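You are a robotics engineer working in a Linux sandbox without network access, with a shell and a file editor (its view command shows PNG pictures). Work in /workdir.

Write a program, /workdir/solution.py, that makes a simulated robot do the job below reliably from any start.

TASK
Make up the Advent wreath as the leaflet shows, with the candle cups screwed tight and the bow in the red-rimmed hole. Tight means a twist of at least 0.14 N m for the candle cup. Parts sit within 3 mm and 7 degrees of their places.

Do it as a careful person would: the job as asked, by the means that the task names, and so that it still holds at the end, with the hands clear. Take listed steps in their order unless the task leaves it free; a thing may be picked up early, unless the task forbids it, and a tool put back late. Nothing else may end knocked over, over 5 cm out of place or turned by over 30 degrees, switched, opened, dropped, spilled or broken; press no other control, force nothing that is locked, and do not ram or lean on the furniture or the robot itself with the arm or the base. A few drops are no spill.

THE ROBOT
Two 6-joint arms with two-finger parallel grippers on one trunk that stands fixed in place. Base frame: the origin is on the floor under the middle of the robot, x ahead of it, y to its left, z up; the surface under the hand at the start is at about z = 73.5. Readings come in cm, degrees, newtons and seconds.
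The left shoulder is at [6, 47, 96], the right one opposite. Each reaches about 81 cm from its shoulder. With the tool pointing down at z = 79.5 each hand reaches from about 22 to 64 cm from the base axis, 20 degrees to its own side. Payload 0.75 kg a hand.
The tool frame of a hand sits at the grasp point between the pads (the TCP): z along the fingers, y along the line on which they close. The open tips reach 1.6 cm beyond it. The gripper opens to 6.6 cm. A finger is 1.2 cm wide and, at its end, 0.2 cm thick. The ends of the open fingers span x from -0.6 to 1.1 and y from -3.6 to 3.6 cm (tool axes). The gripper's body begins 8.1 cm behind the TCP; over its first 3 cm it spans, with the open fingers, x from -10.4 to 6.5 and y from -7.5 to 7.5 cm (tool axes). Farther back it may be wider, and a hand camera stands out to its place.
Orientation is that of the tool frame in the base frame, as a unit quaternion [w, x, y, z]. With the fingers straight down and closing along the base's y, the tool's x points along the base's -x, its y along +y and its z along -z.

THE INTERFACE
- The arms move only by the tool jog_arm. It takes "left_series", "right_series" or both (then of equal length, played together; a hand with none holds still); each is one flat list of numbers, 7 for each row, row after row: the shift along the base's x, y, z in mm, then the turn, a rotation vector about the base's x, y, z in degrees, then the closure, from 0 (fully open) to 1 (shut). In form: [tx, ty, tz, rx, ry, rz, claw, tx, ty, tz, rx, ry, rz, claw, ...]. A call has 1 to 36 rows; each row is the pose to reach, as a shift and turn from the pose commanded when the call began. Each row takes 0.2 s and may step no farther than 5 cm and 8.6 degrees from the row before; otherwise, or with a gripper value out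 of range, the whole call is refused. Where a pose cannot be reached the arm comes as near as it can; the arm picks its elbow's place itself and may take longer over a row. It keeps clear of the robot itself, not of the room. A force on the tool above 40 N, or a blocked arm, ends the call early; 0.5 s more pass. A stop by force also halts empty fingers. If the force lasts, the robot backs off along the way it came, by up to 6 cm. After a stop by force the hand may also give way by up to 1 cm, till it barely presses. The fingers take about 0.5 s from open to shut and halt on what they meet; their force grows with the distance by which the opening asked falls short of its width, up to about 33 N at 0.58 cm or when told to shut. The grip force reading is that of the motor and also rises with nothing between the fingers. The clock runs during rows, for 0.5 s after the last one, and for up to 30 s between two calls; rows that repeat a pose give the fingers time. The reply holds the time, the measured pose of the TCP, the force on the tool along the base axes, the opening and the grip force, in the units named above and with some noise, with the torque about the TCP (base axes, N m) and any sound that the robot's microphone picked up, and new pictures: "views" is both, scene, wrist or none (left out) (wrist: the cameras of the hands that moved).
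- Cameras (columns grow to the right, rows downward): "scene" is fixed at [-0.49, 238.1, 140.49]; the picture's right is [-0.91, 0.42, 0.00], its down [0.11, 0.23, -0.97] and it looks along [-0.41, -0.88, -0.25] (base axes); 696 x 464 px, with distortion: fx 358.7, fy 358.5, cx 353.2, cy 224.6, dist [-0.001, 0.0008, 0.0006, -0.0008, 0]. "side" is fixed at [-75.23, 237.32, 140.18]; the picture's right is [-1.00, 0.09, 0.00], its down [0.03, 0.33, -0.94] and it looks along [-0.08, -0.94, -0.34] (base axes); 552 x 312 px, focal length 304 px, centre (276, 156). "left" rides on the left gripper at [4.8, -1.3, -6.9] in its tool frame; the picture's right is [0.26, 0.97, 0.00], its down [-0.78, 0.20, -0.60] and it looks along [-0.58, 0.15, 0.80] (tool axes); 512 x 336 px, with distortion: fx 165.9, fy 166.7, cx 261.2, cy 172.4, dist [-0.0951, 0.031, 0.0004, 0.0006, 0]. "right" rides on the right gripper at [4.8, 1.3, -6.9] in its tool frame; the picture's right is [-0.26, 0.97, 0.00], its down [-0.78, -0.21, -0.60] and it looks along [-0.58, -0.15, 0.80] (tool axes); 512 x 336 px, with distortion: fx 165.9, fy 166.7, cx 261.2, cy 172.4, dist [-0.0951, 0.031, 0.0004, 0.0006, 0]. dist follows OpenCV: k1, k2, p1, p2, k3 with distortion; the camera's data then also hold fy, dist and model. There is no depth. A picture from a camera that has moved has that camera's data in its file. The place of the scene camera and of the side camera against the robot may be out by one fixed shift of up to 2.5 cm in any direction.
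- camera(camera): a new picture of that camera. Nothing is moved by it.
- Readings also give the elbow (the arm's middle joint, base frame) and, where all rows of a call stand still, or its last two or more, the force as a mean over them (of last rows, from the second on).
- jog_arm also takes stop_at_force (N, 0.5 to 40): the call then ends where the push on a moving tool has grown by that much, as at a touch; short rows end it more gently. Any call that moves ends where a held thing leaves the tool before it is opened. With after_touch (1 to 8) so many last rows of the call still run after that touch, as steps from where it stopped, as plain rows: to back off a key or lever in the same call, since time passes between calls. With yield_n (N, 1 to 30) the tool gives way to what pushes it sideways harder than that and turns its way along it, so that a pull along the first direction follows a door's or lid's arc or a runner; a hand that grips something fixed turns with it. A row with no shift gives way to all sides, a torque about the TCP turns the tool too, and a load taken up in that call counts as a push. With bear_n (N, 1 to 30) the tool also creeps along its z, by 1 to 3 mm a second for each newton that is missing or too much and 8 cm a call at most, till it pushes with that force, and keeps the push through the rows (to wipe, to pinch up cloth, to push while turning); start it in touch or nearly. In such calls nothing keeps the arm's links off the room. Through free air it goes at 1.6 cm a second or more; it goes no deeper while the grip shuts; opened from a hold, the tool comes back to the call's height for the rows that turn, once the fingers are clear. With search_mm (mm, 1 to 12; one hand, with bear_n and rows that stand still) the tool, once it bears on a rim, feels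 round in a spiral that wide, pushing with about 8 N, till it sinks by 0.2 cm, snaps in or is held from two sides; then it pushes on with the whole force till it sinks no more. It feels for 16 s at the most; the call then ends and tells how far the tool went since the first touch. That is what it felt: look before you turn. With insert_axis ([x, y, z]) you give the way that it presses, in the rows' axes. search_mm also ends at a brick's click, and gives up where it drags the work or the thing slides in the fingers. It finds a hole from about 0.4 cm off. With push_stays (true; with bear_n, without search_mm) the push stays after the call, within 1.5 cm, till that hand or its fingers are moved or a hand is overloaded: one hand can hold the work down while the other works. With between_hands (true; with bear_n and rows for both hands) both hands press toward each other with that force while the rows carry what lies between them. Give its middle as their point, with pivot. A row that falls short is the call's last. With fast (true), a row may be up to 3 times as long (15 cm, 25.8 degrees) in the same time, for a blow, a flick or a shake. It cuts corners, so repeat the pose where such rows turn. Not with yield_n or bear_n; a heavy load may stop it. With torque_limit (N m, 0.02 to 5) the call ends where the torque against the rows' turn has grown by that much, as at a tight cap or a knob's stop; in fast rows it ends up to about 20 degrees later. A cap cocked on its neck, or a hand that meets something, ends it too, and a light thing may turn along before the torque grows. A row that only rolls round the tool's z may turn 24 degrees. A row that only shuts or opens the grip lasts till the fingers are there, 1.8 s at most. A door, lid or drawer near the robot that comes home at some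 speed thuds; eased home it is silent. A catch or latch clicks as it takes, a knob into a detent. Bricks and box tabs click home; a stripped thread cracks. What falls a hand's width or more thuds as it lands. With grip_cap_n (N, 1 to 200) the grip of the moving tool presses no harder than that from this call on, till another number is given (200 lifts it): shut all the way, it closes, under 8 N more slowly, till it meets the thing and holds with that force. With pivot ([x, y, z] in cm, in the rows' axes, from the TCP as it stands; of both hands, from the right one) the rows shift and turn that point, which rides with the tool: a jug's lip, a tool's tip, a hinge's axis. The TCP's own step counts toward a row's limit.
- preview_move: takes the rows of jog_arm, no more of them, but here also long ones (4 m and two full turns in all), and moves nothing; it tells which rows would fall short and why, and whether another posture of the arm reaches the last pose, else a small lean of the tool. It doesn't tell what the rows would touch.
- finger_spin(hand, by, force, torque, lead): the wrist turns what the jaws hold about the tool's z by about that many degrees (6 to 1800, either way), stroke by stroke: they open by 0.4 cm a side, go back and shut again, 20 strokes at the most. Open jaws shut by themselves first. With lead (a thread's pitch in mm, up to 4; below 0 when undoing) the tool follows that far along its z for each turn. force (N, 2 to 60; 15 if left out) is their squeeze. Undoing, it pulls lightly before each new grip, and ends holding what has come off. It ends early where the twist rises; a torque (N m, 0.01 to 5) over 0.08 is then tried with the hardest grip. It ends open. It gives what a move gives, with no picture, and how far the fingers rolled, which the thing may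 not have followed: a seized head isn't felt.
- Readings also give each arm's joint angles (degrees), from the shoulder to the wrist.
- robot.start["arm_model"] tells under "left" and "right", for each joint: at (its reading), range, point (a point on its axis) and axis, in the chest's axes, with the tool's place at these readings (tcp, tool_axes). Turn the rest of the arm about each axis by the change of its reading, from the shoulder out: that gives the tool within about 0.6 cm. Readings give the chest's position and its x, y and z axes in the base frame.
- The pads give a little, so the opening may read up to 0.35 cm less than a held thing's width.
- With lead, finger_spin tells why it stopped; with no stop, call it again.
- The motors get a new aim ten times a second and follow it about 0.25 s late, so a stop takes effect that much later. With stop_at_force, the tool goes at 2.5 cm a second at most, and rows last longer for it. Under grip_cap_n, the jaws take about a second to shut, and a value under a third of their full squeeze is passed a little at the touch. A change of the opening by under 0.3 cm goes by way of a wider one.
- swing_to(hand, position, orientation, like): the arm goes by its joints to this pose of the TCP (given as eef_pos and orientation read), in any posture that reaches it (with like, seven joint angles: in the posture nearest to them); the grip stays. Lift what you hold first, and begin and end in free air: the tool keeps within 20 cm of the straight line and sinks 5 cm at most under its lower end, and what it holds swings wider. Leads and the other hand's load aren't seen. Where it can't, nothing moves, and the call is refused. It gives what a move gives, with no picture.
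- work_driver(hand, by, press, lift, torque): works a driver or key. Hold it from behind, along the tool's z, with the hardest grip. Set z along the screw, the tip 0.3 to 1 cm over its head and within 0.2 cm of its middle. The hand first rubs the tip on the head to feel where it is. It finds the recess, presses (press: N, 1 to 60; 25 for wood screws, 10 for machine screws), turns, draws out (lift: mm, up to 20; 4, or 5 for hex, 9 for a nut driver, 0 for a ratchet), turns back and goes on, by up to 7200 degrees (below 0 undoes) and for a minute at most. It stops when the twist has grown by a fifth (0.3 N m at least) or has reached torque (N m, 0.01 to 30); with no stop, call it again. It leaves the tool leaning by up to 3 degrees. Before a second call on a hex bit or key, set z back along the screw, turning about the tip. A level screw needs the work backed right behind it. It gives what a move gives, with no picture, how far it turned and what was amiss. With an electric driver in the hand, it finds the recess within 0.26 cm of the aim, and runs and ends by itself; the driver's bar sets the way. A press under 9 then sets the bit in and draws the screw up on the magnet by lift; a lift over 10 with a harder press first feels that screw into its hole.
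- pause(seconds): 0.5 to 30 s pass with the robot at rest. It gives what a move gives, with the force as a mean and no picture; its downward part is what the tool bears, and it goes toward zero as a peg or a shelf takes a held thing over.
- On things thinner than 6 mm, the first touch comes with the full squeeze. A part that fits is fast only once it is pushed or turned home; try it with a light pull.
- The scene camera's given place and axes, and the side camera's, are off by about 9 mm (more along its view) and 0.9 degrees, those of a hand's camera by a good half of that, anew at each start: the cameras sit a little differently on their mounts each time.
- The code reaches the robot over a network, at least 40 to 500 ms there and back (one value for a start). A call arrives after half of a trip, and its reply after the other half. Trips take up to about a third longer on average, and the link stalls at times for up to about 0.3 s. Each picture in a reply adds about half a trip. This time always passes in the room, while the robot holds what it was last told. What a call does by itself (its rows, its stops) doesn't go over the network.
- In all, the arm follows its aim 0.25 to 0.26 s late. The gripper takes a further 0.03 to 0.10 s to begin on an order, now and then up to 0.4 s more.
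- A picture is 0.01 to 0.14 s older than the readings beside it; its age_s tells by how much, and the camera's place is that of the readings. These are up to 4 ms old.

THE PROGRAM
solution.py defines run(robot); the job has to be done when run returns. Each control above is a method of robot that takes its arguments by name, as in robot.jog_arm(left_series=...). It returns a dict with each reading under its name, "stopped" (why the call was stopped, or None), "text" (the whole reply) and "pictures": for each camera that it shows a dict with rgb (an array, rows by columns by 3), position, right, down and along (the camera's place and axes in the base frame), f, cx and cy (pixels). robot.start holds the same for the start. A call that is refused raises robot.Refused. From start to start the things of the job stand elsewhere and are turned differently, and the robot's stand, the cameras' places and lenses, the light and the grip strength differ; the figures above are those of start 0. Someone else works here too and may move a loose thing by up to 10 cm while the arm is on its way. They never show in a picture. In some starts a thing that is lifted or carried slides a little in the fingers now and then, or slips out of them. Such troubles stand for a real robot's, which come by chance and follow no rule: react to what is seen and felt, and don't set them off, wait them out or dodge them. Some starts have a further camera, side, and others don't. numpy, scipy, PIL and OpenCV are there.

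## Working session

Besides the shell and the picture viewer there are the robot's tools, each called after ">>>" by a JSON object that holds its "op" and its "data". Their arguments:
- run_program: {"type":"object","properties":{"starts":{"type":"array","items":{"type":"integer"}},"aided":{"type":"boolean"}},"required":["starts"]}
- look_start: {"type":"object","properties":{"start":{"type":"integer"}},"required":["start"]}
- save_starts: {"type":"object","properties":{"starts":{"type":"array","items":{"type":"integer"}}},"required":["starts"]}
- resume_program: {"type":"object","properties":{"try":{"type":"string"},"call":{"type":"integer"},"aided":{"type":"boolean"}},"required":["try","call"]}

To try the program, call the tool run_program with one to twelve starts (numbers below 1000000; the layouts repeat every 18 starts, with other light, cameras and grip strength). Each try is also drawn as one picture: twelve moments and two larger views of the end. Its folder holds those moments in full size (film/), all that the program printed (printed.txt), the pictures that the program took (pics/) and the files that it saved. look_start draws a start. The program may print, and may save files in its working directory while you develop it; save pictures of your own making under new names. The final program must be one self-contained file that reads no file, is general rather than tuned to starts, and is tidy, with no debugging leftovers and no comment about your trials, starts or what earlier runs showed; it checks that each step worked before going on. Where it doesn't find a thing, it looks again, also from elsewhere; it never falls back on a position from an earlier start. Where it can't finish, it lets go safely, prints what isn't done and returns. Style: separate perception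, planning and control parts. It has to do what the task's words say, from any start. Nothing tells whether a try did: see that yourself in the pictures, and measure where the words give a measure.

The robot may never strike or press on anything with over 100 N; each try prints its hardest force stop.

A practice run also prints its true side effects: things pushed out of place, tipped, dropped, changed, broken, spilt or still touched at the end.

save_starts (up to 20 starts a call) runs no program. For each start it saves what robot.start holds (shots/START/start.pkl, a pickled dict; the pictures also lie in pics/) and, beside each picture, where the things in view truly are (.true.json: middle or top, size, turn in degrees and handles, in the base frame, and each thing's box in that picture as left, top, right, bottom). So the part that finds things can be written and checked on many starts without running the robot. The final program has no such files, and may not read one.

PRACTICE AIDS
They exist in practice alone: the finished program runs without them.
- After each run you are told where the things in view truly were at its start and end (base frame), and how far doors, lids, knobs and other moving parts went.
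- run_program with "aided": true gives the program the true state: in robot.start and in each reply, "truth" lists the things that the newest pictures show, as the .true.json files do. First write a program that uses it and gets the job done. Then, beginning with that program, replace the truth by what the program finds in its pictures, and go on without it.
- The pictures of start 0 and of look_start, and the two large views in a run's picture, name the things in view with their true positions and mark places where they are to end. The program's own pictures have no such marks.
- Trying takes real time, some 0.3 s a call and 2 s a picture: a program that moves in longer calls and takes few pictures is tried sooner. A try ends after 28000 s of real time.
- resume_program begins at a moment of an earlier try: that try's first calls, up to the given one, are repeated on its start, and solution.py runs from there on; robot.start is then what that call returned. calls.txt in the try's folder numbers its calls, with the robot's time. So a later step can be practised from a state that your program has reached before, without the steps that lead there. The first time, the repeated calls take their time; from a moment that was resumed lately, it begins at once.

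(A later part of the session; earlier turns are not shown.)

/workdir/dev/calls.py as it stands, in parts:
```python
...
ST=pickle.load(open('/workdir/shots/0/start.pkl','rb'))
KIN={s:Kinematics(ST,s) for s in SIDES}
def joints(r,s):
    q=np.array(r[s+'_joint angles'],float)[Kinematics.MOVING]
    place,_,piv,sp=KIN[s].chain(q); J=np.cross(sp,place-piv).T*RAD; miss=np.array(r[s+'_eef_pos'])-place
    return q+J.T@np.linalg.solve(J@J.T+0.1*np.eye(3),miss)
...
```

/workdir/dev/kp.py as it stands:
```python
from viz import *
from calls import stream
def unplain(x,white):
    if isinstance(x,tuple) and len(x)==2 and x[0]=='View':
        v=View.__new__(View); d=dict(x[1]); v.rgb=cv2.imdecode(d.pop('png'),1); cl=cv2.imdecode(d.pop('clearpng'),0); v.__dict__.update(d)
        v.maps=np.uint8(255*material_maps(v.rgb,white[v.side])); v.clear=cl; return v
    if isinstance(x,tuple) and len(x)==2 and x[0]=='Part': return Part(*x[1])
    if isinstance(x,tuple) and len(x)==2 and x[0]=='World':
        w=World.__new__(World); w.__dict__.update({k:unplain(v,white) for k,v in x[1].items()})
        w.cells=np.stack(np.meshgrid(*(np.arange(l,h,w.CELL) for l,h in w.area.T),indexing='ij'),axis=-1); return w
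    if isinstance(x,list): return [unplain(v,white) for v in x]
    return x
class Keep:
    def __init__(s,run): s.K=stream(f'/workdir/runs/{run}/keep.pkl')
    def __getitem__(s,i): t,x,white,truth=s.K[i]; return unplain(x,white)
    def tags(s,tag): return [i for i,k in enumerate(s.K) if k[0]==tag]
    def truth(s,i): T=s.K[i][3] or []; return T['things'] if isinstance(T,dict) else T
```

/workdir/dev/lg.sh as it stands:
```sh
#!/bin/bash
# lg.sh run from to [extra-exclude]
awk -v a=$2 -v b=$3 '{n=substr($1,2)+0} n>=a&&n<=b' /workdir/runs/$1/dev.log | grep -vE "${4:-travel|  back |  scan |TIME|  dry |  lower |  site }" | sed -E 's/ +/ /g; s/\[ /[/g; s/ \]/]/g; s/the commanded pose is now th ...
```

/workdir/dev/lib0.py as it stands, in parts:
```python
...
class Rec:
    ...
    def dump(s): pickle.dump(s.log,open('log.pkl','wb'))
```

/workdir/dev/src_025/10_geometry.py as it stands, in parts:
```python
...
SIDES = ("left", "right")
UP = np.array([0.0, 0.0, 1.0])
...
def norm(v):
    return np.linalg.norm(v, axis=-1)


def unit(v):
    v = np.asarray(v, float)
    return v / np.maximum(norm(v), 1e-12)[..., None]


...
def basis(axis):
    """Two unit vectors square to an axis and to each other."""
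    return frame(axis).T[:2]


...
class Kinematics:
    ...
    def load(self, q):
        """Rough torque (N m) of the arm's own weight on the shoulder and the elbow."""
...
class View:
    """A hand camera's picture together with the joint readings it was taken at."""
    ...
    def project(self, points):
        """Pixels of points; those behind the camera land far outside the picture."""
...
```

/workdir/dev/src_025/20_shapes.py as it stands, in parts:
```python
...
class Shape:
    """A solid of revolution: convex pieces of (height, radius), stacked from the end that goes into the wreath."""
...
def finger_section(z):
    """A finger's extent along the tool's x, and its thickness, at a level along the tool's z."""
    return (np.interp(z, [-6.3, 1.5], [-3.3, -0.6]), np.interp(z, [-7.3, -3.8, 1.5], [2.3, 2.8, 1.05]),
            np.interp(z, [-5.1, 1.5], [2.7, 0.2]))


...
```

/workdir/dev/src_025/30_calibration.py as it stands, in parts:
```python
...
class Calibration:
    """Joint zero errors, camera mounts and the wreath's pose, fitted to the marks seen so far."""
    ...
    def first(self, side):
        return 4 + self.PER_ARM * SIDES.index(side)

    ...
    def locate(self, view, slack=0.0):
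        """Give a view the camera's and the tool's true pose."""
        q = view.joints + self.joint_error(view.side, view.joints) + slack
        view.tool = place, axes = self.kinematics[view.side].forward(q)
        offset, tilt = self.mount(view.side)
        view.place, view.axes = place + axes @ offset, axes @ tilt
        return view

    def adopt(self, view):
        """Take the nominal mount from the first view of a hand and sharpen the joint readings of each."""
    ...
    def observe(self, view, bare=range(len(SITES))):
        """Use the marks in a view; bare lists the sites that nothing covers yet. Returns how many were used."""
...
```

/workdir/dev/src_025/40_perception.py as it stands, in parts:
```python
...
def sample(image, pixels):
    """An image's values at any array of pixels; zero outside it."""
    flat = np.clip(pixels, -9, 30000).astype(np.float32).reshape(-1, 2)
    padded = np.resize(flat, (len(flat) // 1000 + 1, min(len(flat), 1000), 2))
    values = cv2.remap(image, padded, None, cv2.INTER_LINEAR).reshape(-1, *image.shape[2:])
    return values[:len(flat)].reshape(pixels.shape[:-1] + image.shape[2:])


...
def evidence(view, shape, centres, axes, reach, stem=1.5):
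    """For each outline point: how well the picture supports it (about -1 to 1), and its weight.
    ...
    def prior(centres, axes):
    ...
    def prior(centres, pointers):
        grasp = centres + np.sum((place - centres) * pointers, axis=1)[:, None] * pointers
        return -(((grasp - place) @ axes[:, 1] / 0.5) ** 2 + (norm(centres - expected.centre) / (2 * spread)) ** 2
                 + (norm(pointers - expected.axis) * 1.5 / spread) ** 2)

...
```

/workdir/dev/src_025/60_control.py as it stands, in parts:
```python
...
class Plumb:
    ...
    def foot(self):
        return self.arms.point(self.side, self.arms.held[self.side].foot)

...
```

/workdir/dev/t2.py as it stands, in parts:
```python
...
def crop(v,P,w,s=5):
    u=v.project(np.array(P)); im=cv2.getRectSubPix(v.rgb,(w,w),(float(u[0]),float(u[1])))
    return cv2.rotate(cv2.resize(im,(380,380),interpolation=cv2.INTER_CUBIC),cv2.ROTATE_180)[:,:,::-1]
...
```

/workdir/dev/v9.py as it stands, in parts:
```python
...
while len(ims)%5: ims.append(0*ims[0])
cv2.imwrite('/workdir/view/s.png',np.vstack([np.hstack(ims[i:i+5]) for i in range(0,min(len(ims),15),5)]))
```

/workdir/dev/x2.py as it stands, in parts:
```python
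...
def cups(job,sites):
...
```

```bash
cd /workdir/dev; export OMP_NUM_THREADS=1; cat > ca1.py <<'EOF'
from kp import *
from calls import *
import json,glob,sys,os
def calib(V,zs,ms=0.5):
    cal=Calibration(KIN,73.5); cal.prior[2]=cal.values[2]=77.45; cal.spread[2]=zs; out=[]
    for s in SIDES: cal.adopt(View(ST['pictures'][s],s,joints(ST,s),6.6))
    for v in V:
        v=cal.locate(copy.copy(v)); cal.observe(v); out.append(v)
    return cal,[cal.locate(v) for v in out]
if __name__=='__main__':
  out={}
  for f in sorted(glob.glob('../runs/025_*')):
    run=f.split('/')[-1]; K=Keep(run); V=K[0][0]; V=V[:2]+[v for v in V[2:] if v.gap<4]
    for zs in (1.0,0.07):
        cal,V2=calib(V,zs); out[run,zs]=cal,V2
        print(run[4:],zs,len(cal.sightings),cal.values[:3],*[cal.values[cal.first(s)+8:cal.first(s)+11] for s in SIDES],*[cal.values[cal.first(s)+1:cal.first(s)+3] for s in SIDES], np.sqrt(np.diag(np.linalg.inv(cal.information)))[[2,12,13,14]])
  pickle.dump(out,open('/tmp/w/cal.pkl','wb'))
EOF
python3 ca1.py
```

```text
start18 1.0 16 [41.27 -4.94 77.72] [ 0.22 -0.41 -0.13] [0.2  0.17 0.6 ] [-0.5   0.32] [-0.49  0.05] [0.17 0.06 0.06 0.09]
start18 0.07 16 [41.34 -4.95 77.49] [ 0.22 -0.41 -0.07] [0.2  0.17 0.68] [-0.24  0.26] [-0.27  0.03] [0.06 0.06 0.06 0.08]
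start19 1.0 16 [41.56  5.58 77.3 ] [-0.12 -0.11  0.28] [0.19 0.16 0.04] [ 1.19 -0.74] [ 0.12 -0.13] [0.17 0.06 0.06 0.1 ]
start19 0.07 16 [41.51  5.58 77.43] [-0.13 -0.12  0.24] [0.19 0.16 0.01] [ 1.07 -0.71] [-0.04 -0.1 ] [0.06 0.06 0.06 0.09]
start20 1.0 15 [40.88 -0.18 77.  ] [-0.46 -0.55 -0.13] [-0.49 -0.05  0.6 ] [ 1.67 -0.73] [ 1.11 -0.16] [0.18 0.07 0.06 0.1 ]
start20 0.07 15 [40.74 -0.19 77.39] [-0.47 -0.56 -0.23] [-0.5  -0.04  0.46] [ 1.21 -0.68] [ 0.68 -0.06] [0.07 0.07 0.06 0.09]
start21 1.0 16 [40.85  0.54 77.25] [ 0.18  0.2  -0.29] [-0.86 -0.13  0.2 ] [ 0.46 -0.02] [0.01 0.34] [0.17 0.06 0.06 0.09]
start21 0.07 16 [40.79  0.54 77.42] [ 0.17  0.19 -0.34] [-0.86 -0.13  0.15] [0.26 0.03] [-0.17  0.38] [0.06 0.06 0.06 0.08]
start22 1.0 16 [41.52  4.41 77.73] [-0.16  0.11  0.58] [ 0.13  0.36 -0.7 ] [-0.36 -0.19] [-0.56 -0.04] [0.17 0.06 0.06 0.11]
start22 0.07 16 [41.62  4.42 77.49] [-0.16  0.12  0.67] [ 0.14  0.35 -0.64] [-0.11 -0.24] [-0.27 -0.1 ] [0.06 0.06 0.06 0.09]
start23 1.0 16 [41.17 -0.44 77.46] [ 0.43 -0.21  0.13] [-0.58  0.18  0.72] [ 0.05 -0.32] [ 0.18 -0.16] [0.17 0.06 0.06 0.1 ]
start23 0.07 16 [41.17 -0.44 77.45] [ 0.43 -0.21  0.13] [-0.58  0.18  0.72] [ 0.07 -0.32] [ 0.19 -0.16] [0.06 0.06 0.06 0.08]
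start24 1.0 16 [41.39  0.16 77.54] [-0.26  0.2  -0.23] [-0.85  0.35  0.95] [ 0.36 -0.63] [-0.03 -0.09] [0.17 0.07 0.06 0.11]
start24 0.07 16 [41.42  0.16 77.46] [-0.26  0.21 -0.2 ] [-0.85  0.35  0.98] [ 0.45 -0.64] [ 0.05 -0.1 ] [0.06 0.07 0.06 0.1 ]
start25 1.0 16 [41.53 -0.21 77.68] [ 0.05 -0.09 -0.5 ] [0.27 0.08 0.17] [-1.07  0.14] [-0.96  0.54] [0.16 0.06 0.06 0.09]
start25 0.07 16 [41.6  -0.21 77.49] [ 0.05 -0.08 -0.44] [0.27 0.08 0.23] [-0.86  0.09] [-0.74  0.52] [0.06 0.06 0.06 0.08]
start26 1.0 16 [41.59 -0.52 77.34] [-0.33 -0.5   0.01] [-0.16 -0.1   0.1 ] [ 0.44 -0.6 ] [ 0.43 -0.17] [0.18 0.07 0.06 0.09]
start26 0.07 16 [41.56 -0.52 77.44] [-0.33 -0.5  -0.01] [-0.16 -0.09  0.07] [ 0.32 -0.57] [ 0.32 -0.15] [0.07 0.07 0.06 0.08]
start27 1.0 16 [40.74 -0.27 77.83] [ 0.02 -0.38 -0.47] [-0.39  0.14  0.37] [-1.02  0.42] [-1.06  0.38] [0.17 0.06 0.06 0.09]
start27 0.07 16 [40.87 -0.27 77.5 ] [ 0.03 -0.37 -0.38] [-0.39  0.13  0.48] [-0.62  0.35] [-0.7   0.31] [0.06 0.06 0.06 0.08]
start28 1.0 15 [41.93  0.64 77.62] [-0.6   0.42  0.43] [ 0.39 -0.3  -1.35] [-0.41  0.46] [-0.35 -0.11] [0.17 0.06 0.06 0.11]
start28 0.07 15 [41.98  0.64 77.47] [-0.6   0.43  0.47] [ 0.39 -0.3  -1.31] [-0.25  0.44] [-0.18 -0.16] [0.07 0.06 0.06 0.1 ]
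start30 1.0 15 [41.46  5.16 77.42] [-0.85  0.24  0.85] [-0.02  0.11  0.02] [-0.12  0.28] [-0.11  0.23] [0.17 0.06 0.06 0.11]
start30 0.07 15 [41.45  5.16 77.45] [-0.85  0.23  0.83] [-0.02  0.11  0.02] [-0.15  0.28] [-0.15  0.24] [0.07 0.06 0.06 0.09]
```

```bash
cd /workdir/dev; export OMP_NUM_THREADS=1; cat > ca2.py <<'EOF'
from kp import *
import pickle
out=pickle.load(open('/tmp/w/cal.pkl','rb')); ims=[]
for (run,zs),(cal,V) in out.items():
    if zs==1.0 or run[-2:] not in ('18','20','22','24','28','30'): continue
    for s in SIDES:
        vs=[v for v in V if v.side==s and v.gap<4]
        def bright(v):
            p,a=v.tool; px=v.project(p+np.array([[x,y,2.3] for x in (-1,0,1) for y in (-1.3,1.3)])@a.T); return sample(v.rgb,px).astype(float).mean(axis=1).min()
        v=copy.copy(max(vs,key=bright)); del v.clear; p,a=v.tool; c=p+a@[0.2,0,0.8]; half=2.6; size=375
        im=crop(v,c,half,size); pc=v.project(c); k=norm(v.project(c+0.1*basis(unit(c-v.place))[0])-pc)*10; sc=size/(2*half*k)
        im=np.uint8(255*(im/255.)**0.6)
        for sign in (1,-1):
            for z in (1.5,0.5,-0.5):
                lo,hi,th=finger_section(z)
                for x in (lo,hi):
                    for y in (0,th):
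                        q=(v.project(p+a@[x,sign*(v.gap/2+y),z])-pc)*sc+size/2; cv2.circle(im,tuple(np.int32(q*4)),8,(255,255,0) if x==hi else (0,0,255),-1,cv2.LINE_AA,2)
        cv2.putText(im,'%s %s'%(run[9:],s),(2,12),0,0.45,(0,255,255),1); ims.append(im)
cv2.imwrite('/workdir/view/s.png',np.vstack([np.hstack(ims[i:i+4]) for i in range(0,len(ims),4)]))
EOF
python3 ca2.py
```

```text
(no output)
```

View /workdir/view/s.png

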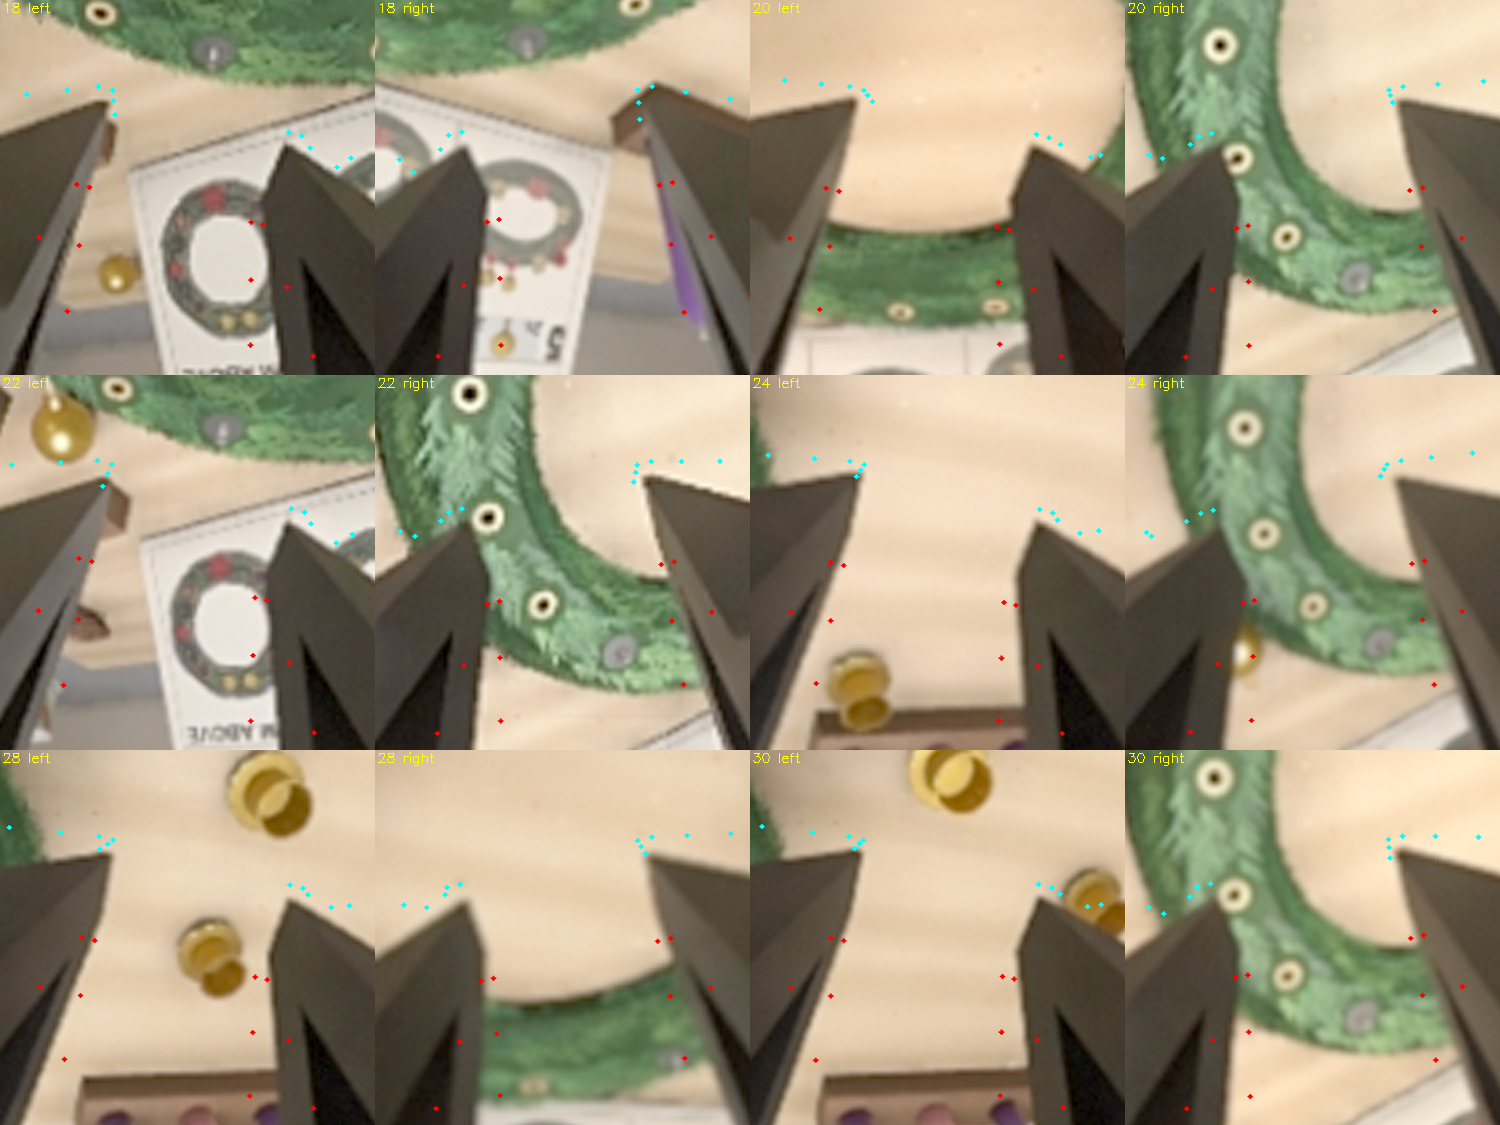

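```bash
cd /workdir/dev; export OMP_NUM_THREADS=1; cat > sh2.py <<'EOF'
from kp import *
import pickle,sol
from scipy.optimize import minimize
D=[d for d in pickle.load(open('/tmp/w/cups.pkl','rb')) if abs(d[1].foot[2]-d[2])<0.5]
def shape(p): 
    return Shape(2.3,[("gold",[(0,p[0]),(p[1]+0.1,p[0])]),("gold",[(p[1],p[2]),(p[3],p[4])]),("gold",[(p[3]-0.1,p[5]),(p[6],p[5])])],shank=-1)
C=[d[1].centre.copy() for d in D]
G=np.array(list(itertools.product((-1,0,1),repeat=3)),float)
def score(p,upd=False):
    sh=shape(p); tot=0; zs=[]
    for k,(V,f,b) in enumerate(D):
        c=C[k]
        for st in (0.08,0.04,0.02,0.01):
            cs=c+G*st; ev=[evidence(v,sh,cs,np.broadcast_to(UP,cs.shape),0.07) for v in V]
            q=sum((s*w).sum(1) for s,w in ev)/sum(w.sum(1) for s,w in ev); c=cs[q.argmax()]
        tot+=q.max(); zs.append(c[2]-2.3-b)
        if upd: C[k]=c
    return tot/len(D),np.median(zs)
p=np.array([1.1,1.0,1.75,1.3,1.9,1.27,3.3]); best=score(p,True); print(p,best,flush=True)
for st in (0.08,0.05,0.03):
    for i in (5,4,3,1,2,0):
        for sg in (1,-1):
            ok=False
            while True:
                q=p.copy(); q[i]+=sg*st; s=score(q)
                if s[0]>best[0]+3e-4 and q[1]<q[3] and q[2]<=q[4]: p,best,ok=q,score(q,True),True
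                else: break
            if ok: break
    print(p,best,flush=True)
EOF
timeout 550 python3 sh2.py
```

```text
[1.1  1.   1.75 1.3  1.9  1.27 3.3 ] (np.float64(0.6137098732172701), np.float64(-0.06301219078345355))
[0.94 0.92 1.83 1.06 1.9  1.35 3.3 ] (np.float64(0.7860577719106786), np.float64(-0.08216247797984977))
[0.99 0.92 1.88 0.96 1.9  1.3  3.3 ] (np.float64(0.80071781397013), np.float64(0.0016424082920423189))
[0.99 0.86 1.88 1.05 1.9  1.3  3.3 ] (np.float64(0.8086305925264827), np.float64(0.007547325759439616))
```

```bash
cd /workdir; python3 - <<'EOF'
import glob,re,collections,numpy as np
R=collections.defaultdict(list)
for f in sorted(glob.glob('runs/025_*/dev.log')):
    for l in open(f):
        if '  landed ' in l: ld=float(re.findall(r'\[([^\]]*)\]',l)[1].split()[2])
        if '  felt ' in l:
            v=re.findall(r'\[([^\]]*)\]',l); z=float(v[1].split()[2]); t=l.split(']',2)[2]
            went=[float(x) for x in v[2].split(',')] if len(v)>2 else [0,0,0]
            key=re.sub(r'left|right|\[.*?\]|row \d','',t)[:230]
            R[key].append('%.0f>%.0f(%.0f,%.0f)'%(ld,z,10*np.hypot(*went[:2]),10*went[2]))
for k,v in R.items(): print(k.strip(),len(v)); print('   ',*v)
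EOF
```

```text
the  tool went since the first touch:  / stopped in  ( hand): it sank and bears again, or is held from two sides; the commanded pose is now the measured one 37
    -0>-6(2,-6) -0>-5(4,-5) 3>-2(4,-5) 1>-5(1,-6) -1>-6(1,-5) 2>-4(4,-5) -0>-6(3,-6) 7>1(7,-7) 2>-3(6,-5) -1>-6(0,-6) -1>-8(1,-7) -1>-7(1,-6) -4>-8(1,-4) -0>-6(2,-6) -1>-7(3,-6) 1>-5(3,-5) -1>-3(2,-2) -0>-7(3,-6) 0>-6(1,-6) 3>-3(5,-6) 1>-4(3,-6) 1>-5(2,-5) 1>-3(4,-5) 0>-6(1,-6) -0>-5(4,-5) -0>-6(4,-6) 1>-4(4,-5) -0>-6(1,-6) -2>-7(2,-4) 1>-5(2,-6) -2>-7(1,-4) 2>-1(0,-3) 2>-3(5,-5) 1>-4(3,-4) 1>-3(3,-4) 1>-2(3,-4) 2>-2(5,-4)
the  tool went since the first touch: 35
    -3>-8(1,-4) -3>-4(1,-1) -3>-5(3,-1) -4>-7(3,-2) 3>-1(6,-5) 3>3(1,-0) 4>4(1,-0) 1>1(1,-0) 2>0(2,-1) -2>-4(2,-2) 2>2(1,-0) 1>1(1,0) 2>2(2,0) 2>2(1,-0) 2>3(1,0) 2>-2(7,-4) 0>-6(1,-6) 2>0(2,-1) -1>-2(1,-1) 1>-3(3,-4) 1>-4(1,-5) 5>5(1,0) 1>-3(5,-4) 1>-3(6,-4) 1>1(4,-0) 1>-2(3,-4) 1>1(2,-0) -2>-3(2,-0) 2>2(2,0) 1>-2(2,-4) 1>-2(2,-0) 2>-2(3,-4) -1>-2(1,-1) -3>-6(1,-1) 1>-6(4,-6)
the  tool went since the first touch:  / head pan, tilt: 3
    -2>-5(2,-1) 3>2(4,-1) -2>-8(0,-2)
the  tool went since the first touch:  / head pan, tilt:  / stops so far: 1, the hardest at 40 N 2
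    -3>-6(3,-1) -3>-7(3,-3)
the  tool went since the first touch:  / head pan, tilt:  / stops so far: 1, the hardest at 40 N / stopped in  ( hand): it sank and bears again, or is held from two sides; the commanded pose is now the measured one 2
    -1>-5(1,-4) -1>-5(1,-4)
the  tool went since the first touch:  / head pan, tilt:  / stopped in  ( hand): it sank and bears again, or is held from two sides; the commanded pose is now the measured one 3
    -1>-7(3,-6) 1>-5(5,-6) 1>-4(3,-5)
the  tool went since the first touch:  / stops so far: 1, the hardest at 40 N 2
    2>1(2,-0) -2>-10(0,-3)
the  tool went since the first touch:  / stops so far: 1, the hardest at 40 N / stopped in  ( hand): it sank and bears again, or is held from two sides; the commanded pose is now the measured one 2
    -1>-6(3,-6) -3>-8(2,-5)
```

```bash
cd /workdir; grep -n "span" runs/025_start22/dev.log | cut -c1-150; W=150 dev/lg.sh 025_start22 85 135 "travel|  scan |TIME|  dry |  lower |  site "
```

```text
96:[92]     span [-115.   -3.] lean 18.69 [-0.08 -0.13  0.09] [ 38.94  57.83  45.14  17.4   68.22 -71.55] 
143:[155]     span [-45.  42.] lean 17.86 [-0.    0.01  0.1 ] [44.47 53.   54.63 -0.31 54.51  0.05] 
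182:[200]     span [-45.  37.] lean 25.63 [0.02 0.   0.05] [44.22 51.16 60.93  0.7  42.3  -0.95] 
249:[275]     span [-20.   7.] lean 25.74 [ 0.   -0.01 -0.09] [45.66 58.88 45.62 -0.42 49.76  0.35] 
318:[349]     span [-90.  32.] lean 4.67 [ 0.1   0.02 -0.15] [33.39 47.52 63.83  4.88 69.14 37.85] 
425:[481]     span [-20. 102.] lean 21.17 [-0.02 -0.26 -0.1 ] [ 52.79  51.19  59.03  21.38  61.56 -61.65] 
490:[564]     span [-70.  52.] lean 4.24 [ 0.09 -0.08 -0.11] [49.58 30.39 96.13  3.88 56.43 45.75] 
[85] held foot [0.02 0.05 -0.04] tilt 1.40 q 0.72 offset [0.11 0.05 0.07] #12
[89] landed [0.82 -1.63 -1.29] [3.9 3.3 5.9] 
[90] !! the right tool went since the first touch: [-0.1, -0.1, -0.6] / stopped in row 2 (right hand): it sank and bears again, or is held from two si
[90] felt [0.01 1.13 -7.15] the right tool went since the first touch: [-0.1, -0.1, -0.6] / stopped in row 2 (right hand): it sank and bears again, or
[92] span [-115. -3.] lean 18.69 [-0.08 -0.13 0.09] [38.94 57.83 45.14 17.4 68.22 -71.55] 
[94] back [0.37 -0.23 0.53] [15.2 11.5 -3.6] 
[95] back [0.03 -0. 0.11] [15.7 11.4 -2.7] 
[97] turned 12 12 True twist 0.05 excess -0.01 [-0.02 -0.04 0.06] 2.62 
[98] turned 100 112 True twist 0.04 excess -0.02 [0.18 -0.26 -0.04] 2.62 
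[100] back [0.08 -0.07 0.06] [14.5 12.1 -3.1] 
[102] turned 12 124 True twist 0.04 excess -0.01 [0.02 -0.08 0.05] 2.64 
[103] turned 100 224 True twist 0.01 excess -0.04 [0.19 -0.25 -0.08] 2.64 
[105] back [0.12 -0.07 0.03] [14.5 11.3 -3.6] 
[107] turned 12 237 True twist 0.01 excess -0.03 [0.06 -0.09 0.01] 2.58 
[108] turned 100 337 True twist 0.12 excess 0.08 [0.19 -0.23 -0.1] 2.59 
[110] back [-0.13 0.05 -0.07] [15.8 12.3 -3.] 
[112] turned 12 349 True twist -0.03 excess -0.08 [0.01 -0.04 -0.] 2.65 
[113] turned 100 450 True twist 0.04 excess 0.00 [0.31 -0.36 -0.1] 2.65 
[115] back [-0.06 0.11 -0.01] [15.1 11.1 -3.6] 
[117] turned 12 462 True twist 0.06 excess 0.02 [0.04 0.01 -0.04] 2.63 
[118] turned 101 564 True twist 0.06 excess 0.02 [0.31 -0.37 -0.13] 2.62 
[120] back [-0.06 -0.04 -0.06] [16.1 12.2 -4.3] 
[122] turned 12 576 True twist 0.03 excess -0.01 [-0.02 -0.08 -0.06] 2.60 
[123] turned 101 677 True twist 0.04 excess -0.01 [0.27 -0.34 -0.17] 2.60 
[125] back [0.07 -0.09 -0.02] [12.3 10.1 -4.3] 
[127] turned 12 689 True twist 0.03 excess -0.01 [0.04 -0.11 -0.07] 2.57 
[128] turned 101 791 True twist 0.03 excess -0.01 [0.23 -0.31 -0.16] 2.57 
[130] back [-0.03 0.03 0.06] [11.7 8.8 -3.6] 
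[132] turned 12 803 True twist -0.03 excess -0.07 [0.08 -0.03 0.09] 2.57 
[133] turned 100 904 True twist 0.09 excess 0.05 [0.21 -0.11 -0.04] 2.58 
[135] back [0.59 -0.47 0.17] [16.2 10.8 -2.9] 
```

```bash
cd /workdir; grep -n "span" runs/025_start23/dev.log | cut -c1-150;  W=150 dev/lg.sh 025_start23 185 240 "travel|  scan |TIME|  dry |  lower |  site " | head -70
```

```text
95:[88]     span [-30.  92.] lean 2.81 [-0.   -0.15 -0.08] [ 40.65  54.3   50.73   1.09  72.46 129.9 ] 
170:[175]     span [-60.  62.] lean 10.08 [ 0.1  -0.   -0.15] [41.49 49.9  60.31  1.14 59.64 -4.48] 
233:[257]     span [-50.  32.] lean 12.32 [ 0.04 -0.27 -0.08] [65.15 56.76 47.19 -1.68 63.73  5.52] 
304:[357]     span [-65.  57.] lean 10.53 [ 0.1   0.12 -0.06] [54.84 29.34 99.55  1.52 40.57 -6.58] 
[186] turned 12 134 True twist 0.10 excess 0.01 [-0.19 0.15 -0.05] 2.54 
[187] turned 109 243 True twist 0.11 excess 0.01 [0.03 0.26 -0.06] 2.54 
[189] back [0.04 0.01 0.02] [12.5 -12.4 -2.3] 
[191] turned 12 256 True twist 0.08 excess -0.01 [-0.01 0.09 -0.03] 2.55 
[192] turned 109 365 True twist 0.15 excess 0.06 [0.02 0.09 -0.03] 2.55 
[194] back [0.06 0.01 0.01] [12.2 -13.7 -3.5] 
[196] turned 12 377 True twist 0.09 excess -0.01 [0.04 0.07 0.] 2.53 
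[197] turned 109 487 True twist 0.08 excess -0.01 [-0.01 0.06 -0.04] 2.52 
[199] back [-0.13 0. -0.03] [12.6 -13.4 -3.6] 
[201] turned 12 499 True twist 0.12 excess 0.03 [-0.13 0.1 -0.05] 2.51 
[202] turned 109 609 True twist 0.01 excess -0.09 [0.02 0.16 -0.08] 2.51 
[204] back [0.03 -0. 0.03] [12.8 -13.6 -3.5] 
[206] turned 12 621 True twist 0.10 excess 0.00 [0.01 0.08 0.05] 2.52 
[207] turned 109 730 True twist 0.05 excess -0.05 [0.01 0. 0.01] 2.52 
[209] back [-0. -0.03 0.01] [11.6 -13.7 -2.6] 
[211] turned 12 742 True twist 0.09 excess -0.00 [-0.01 0.04 -0.] 2.53 
[212] turned 109 852 True twist 0.02 excess -0.07 [0.04 0.02 -0.04] 2.52 
[214] back [0.09 0.17 -0.11] [13.2 -13.2 -2.9] 
[215] back [0.01 -0.12 0.01] [12.6 -13.8 -3.1] 
[217] turned 12 864 True twist 0.12 excess 0.03 [-0.05 -0.02 -0.01] 2.51 
[218] turned 109 973 True twist 0.05 excess -0.04 [0.09 0.06 -0.03] 2.51 
[220] back [-0.07 0.03 0.01] [12. -13.1 -3.1] 
[222] turned 12 985 True twist 0.13 excess 0.04 [-0.09 0.02 -0.01] 2.54 
[223] !! stopped in row 28 (left hand): the torque grew by the amount asked;  
[223] turned 107 1093 False twist -0.33 excess -0.43 [0.02 0.09 -0.01] 2.54 
[225] back [0.07 0.25 0.12] [13.4 -12.8 -3.3] 
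[226] back [0.05 -0.04 -0.15] [12.6 -13.5 -3.1] 
[228] turned 2 1095 True twist 0.29 excess 0.19 [-0.03 0.03 -0.19] 2.54 
[229] turned 2 1097 True twist 0.37 excess 0.28 [-0.04 0.02 -0.18] 2.54 
[230] turned 1 1099 True twist 0.38 excess 0.29 [-0.08 0.01 -0.17] 2.55 
[230] crept 0.28 18 0.09 
[233] confirm [-0.3 -0.13 0.32] 0.90 ([49.5, 8.4, 79.1], 31.0, 0) None #20
[233] STEP 12 cup 
[236] inspect cup [27.57 32.75 76.6] [0.07 0.03 0.06] 0 0.79 #21
[236] move left 2.10 0.15 [-0.05 0. 0.86] [-0.31 0. -0.95] None 
[238] pregrasp [-0.12 0.08 0.06] 0.73 #22
[240] at [-0.06 0.01 0.08] [0.5 -1.9 3.7] 
```

```bash
cd /workdir/dev; export OMP_NUM_THREADS=1; cat cs.py; python3 cs.py 025_start22 90 102; python3 cs.py 025_start22 128 142;  W=150 ./lg.sh 025_start22 135 152 "travel|  scan |TIME|  dry |  lower |  site "
```

```text
from calls import stream
import sys,numpy as np
np.set_printoptions(precision=2,suppress=True,linewidth=200)
def show(run,a,b):
    for n,name,kw,r in stream(f'/workdir/runs/{run}/calls.pkl'):
        if a<=n<=b:
            for s in ('left','right'):
                if s+'_series' in kw:
                    R=np.reshape(kw[s+'_series'],(-1,7))
                    print(n,s[0],len(R),'last',R[-1].round(1).tolist(),{k:v for k,v in kw.items() if 'series' not in k},'| t %.1f'%r['time'],r[s+'_eef_pos'],'gap',r[s+'_finger_gap'],r[s+'_grasp_force'],'F',r[s+'_wrist_force'],'T',r[s+'_wrist_torque'],(r['stopped'] or '')[:60])
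if __name__=='__main__': show(sys.argv[1],int(sys.argv[2]),int(sys.argv[3]))
90 r 2 last [0.0, 0.0, 0.0, 0.0, 0.0, 0.0, 1.0] {'bear_n': 4, 'search_mm': 4, 'insert_axis': [0, 0, -1]} | t 279.9 [49.63, -3.75, 80.68] gap 2.63 20.6 F [10.0, 7.7, 2.9] T [-0.2, 0.24, 0.04] stopped in row 2 (right hand): it sank and bears again, or i
91 l 3 last [-42.2, 52.3, 50.8, -1.1, -0.2, -0.5, 0.9] {} | t 281.2 [39.47, 1.22, 88.96] gap 0.62 0.0 F [3.7, -7.3, -3.6] T [0.03, 0.11, -0.06] 
92 l 20 last [-118.7, 362.1, 119.2, -58.8, 56.3, 105.4, 0.9] {} | t 285.9 [27.39, 36.88, 102.21] gap 0.62 0.0 F [5.0, -4.2, 1.1] T [-0.02, -0.09, -0.01] 
93 r 1 last [0.0, 0.0, 0.0, 0.0, 0.0, 0.0, 0.5] {} | t 286.9 [49.55, -3.82, 80.69] gap 3.6 0.0 F [-10.8, -8.7, -0.7] T [0.09, -0.08, 0.02] 
94 r 6 last [2.6, 1.8, 14.5, 1.1, -0.9, -3.2, 0.5] {} | t 288.8 [50.07, -3.85, 81.12] gap 3.6 0.0 F [15.2, 11.5, -3.6] T [0.01, 0.12, 0.1] 
95 r 7 last [-2.9, 1.9, -4.3, 0.0, 0.0, 0.0, 0.5] {} | t 290.8 [49.72, -3.64, 80.7] gap 3.6 0.1 F [15.7, 11.4, -2.7] T [0.0, 0.1, 0.1] 
96 r 1 last [0.0, 0.0, 0.0, 0.0, 0.0, 0.0, 1.0] {'grip_cap_n': 40} | t 291.9 [49.63, -3.65, 80.68] gap 2.62 21.1 F [11.5, 8.8, 0.3] T [-0.02, 0.16, 0.15] 
97 r 3 last [-1.1, 0.2, -1.9, 0.6, 0.3, -12.1, 1.0] {'torque_limit': 0.3} | t 293.1 [49.6, -3.66, 80.68] gap 2.62 21.2 F [13.0, 10.0, 0.3] T [-0.07, 0.33, 0.17] 
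98 r 25 last [-4.8, 4.6, -13.9, 3.7, 2.6, -99.3, 1.0] {'torque_limit': 0.12} | t 300.8 [49.52, -3.34, 80.69] gap 2.62 21.1 F [-10.3, -14.6, 3.0] T [0.23, 0.05, 0.11] 
99 r 1 last [0.0, 0.0, 0.0, 0.0, 0.0, 0.0, 0.5] {} | t 301.8 [49.13, -3.03, 80.53] gap 3.62 0.1 F [-11.2, -14.2, 1.5] T [0.04, -0.12, 0.0] 
100 r 22 last [5.6, -4.8, 14.9, -4.2, -2.7, 111.4, 0.5] {} | t 307.0 [49.76, -3.71, 80.66] gap 3.63 0.1 F [14.5, 12.1, -3.1] T [-0.03, 0.07, 0.11] 
101 r 1 last [0.0, 0.0, 0.0, 0.0, 0.0, 0.0, 1.0] {'grip_cap_n': 40} | t 308.0 [49.72, -3.69, 80.65] gap 2.64 21.0 F [15.1, 11.3, 0.1] T [-0.14, 0.28, 0.07] 
102 r 3 last [-1.6, 0.9, -1.5, 0.6, 0.3, -11.9, 1.0] {'torque_limit': 0.3} | t 309.2 [49.63, -3.7, 80.67] gap 2.64 21.1 F [13.7, 10.9, -0.5] T [0.0, 0.27, 0.14] 
128 r 25 last [-12.9, 14.2, -13.9, 3.7, 2.6, -99.5, 1.0] {'torque_limit': 0.12} | t 389.5 [49.56, -3.39, 80.58] gap 2.57 21.0 F [-12.4, -19.4, 3.9] T [0.35, -0.06, 0.15] 
129 r 1 last [0.0, 0.0, 0.0, 0.0, 0.0, 0.0, 0.5] {} | t 390.5 [48.9, -2.66, 80.48] gap 3.67 2.0 F [-12.7, -17.9, 2.1] T [0.03, -0.1, 0.05] 
130 r 22 last [14.7, -15.5, 14.9, -4.3, -2.8, 111.4, 0.5] {} | t 395.6 [49.67, -3.59, 80.65] gap 3.58 0.0 F [11.7, 8.8, -3.6] T [0.02, 0.01, 0.11] 
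131 r 1 last [0.0, 0.0, 0.0, 0.0, 0.0, 0.0, 1.0] {'grip_cap_n': 40} | t 396.7 [49.76, -3.63, 80.68] gap 2.57 20.9 F [10.3, 7.4, -0.1] T [0.09, -0.01, 0.09] 
132 r 3 last [-1.8, 1.3, -1.5, 0.6, 0.3, -12.1, 1.0] {'torque_limit': 0.3} | t 397.9 [49.69, -3.66, 80.71] gap 2.57 20.9 F [14.5, 10.1, -0.6] T [-0.07, 0.45, 0.12] 
133 r 25 last [-14.1, 15.8, -13.9, 3.7, 2.6, -99.3, 1.0] {'torque_limit': 0.12} | t 406.8 [49.55, -3.18, 80.69] gap 2.58 21.2 F [-10.0, -18.4, 3.2] T [0.17, 0.0, 0.15] 
134 r 1 last [0.0, 0.0, 0.0, 0.0, 0.0, 0.0, 0.5] {} | t 408.1 [48.75, -2.44, 80.52] gap 3.64 1.6 F [-11.0, -18.2, 2.2] T [0.02, -0.08, 0.05] 
135 r 22 last [16.1, -17.3, 14.9, -4.3, -2.8, 111.4, 0.5] {} | t 413.2 [50.28, -4.09, 80.76] gap 3.61 0.5 F [16.2, 10.8, -2.9] T [0.0, 0.06, 0.07] 
136 r 7 last [-4.8, 3.8, -1.4, 0.0, 0.0, 0.0, 0.5] {} | t 415.2 [50.18, -4.06, 80.67] gap 3.63 0.7 F [16.9, 10.4, -3.9] T [-0.02, 0.0, 0.11] 
137 r 7 last [-4.1, 3.4, -0.6, 0.0, 0.0, 0.0, 0.5] {} | t 417.2 [50.09, -3.89, 80.63] gap 3.63 1.2 F [17.7, 10.2, -2.3] T [0.0, 0.04, 0.05] 
138 r 1 last [0.0, 0.0, 0.0, 0.0, 0.0, 0.0, 1.0] {'grip_cap_n': 40} | t 418.3 [50.23, -4.08, 80.65] gap 2.35 20.9 F [9.4, 2.8, -0.4] T [0.12, -0.01, -0.05] 
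139 r 3 last [-5.8, 3.9, -1.3, 0.7, 0.4, -13.5, 1.0] {'torque_limit': 0.3} | t 419.5 [49.92, -4.14, 80.65] gap 2.35 21.3 F [15.2, 5.5, 0.2] T [-0.04, 0.31, 0.09] 
140 r 25 last [-15.0, 16.1, -13.8, 3.5, 2.7, -97.9, 1.0] {'torque_limit': 0.12} | t 425.3 [46.37, -0.77, 79.24] gap 0.0 15.1 F [10.6, 17.2, -3.9] T [0.02, 0.06, -0.14] stopped in row 25 (right hand): the held thing left the tool
141 r 2 last [2.6, 1.9, 7.7, 1.0, -0.3, -3.7, 1.0] {} | t 426.4 [47.15, -0.67, 81.53] gap 0.0 15.1 F [-10.5, -14.5, 1.2] T [0.04, 0.03, 0.12] 
142 r 1 last [0.0, 0.0, 0.0, 0.0, 0.0, 0.0, 0.5] {} | t 427.4 [47.27, -0.59, 81.38] gap 3.61 0.1 F [5.7, 6.6, 1.3] T [-0.06, 0.11, 0.06] 
[135] back [0.59 -0.47 0.17] [16.2 10.8 -2.9] 
[136] back [0.5 -0.43 0.07] [16.9 10.4 -3.9] 
[137] back [0.42 -0.27 0.03] [17.7 10.2 -2.3] 
[139] turned 14 918 True twist -0.01 excess -0.05 [0.33 -0.53 0.01] 2.35 
[140] !! stopped in row 25 (right hand): the held thing left the tool;  
[140] turned 91 1010 False twist -0.13 excess -0.17 [-2.91 2.36 -1.49] 0.00 
[141] turned 3 1014 True twist 0.10 excess 0.07 [-2.15 2.45 0.8] 0.00 
[143] back [-0.78 0.79 1.12] [14.2 10.8 -1.7] 
[144] back [-0.67 0.84 1.09] [7.9 5.6 5.] 
[145] back [-0.62 0.86 1.09] [1.9 2.7 10.8] 
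[146] TROUBLE the fingers missed the cup 
[148] STEP 8 cup 
[150] inspect cup [50.57 -3.33 80.3] [0.66 0.7 0.22] 0 0.90 #13
[150] move right 1.80 0.15 [-0.05 0. 0.86] [-0.31 0. -0.95] None 
[152] pregrasp [0. 0.05 0.02] 0.77 #14
```

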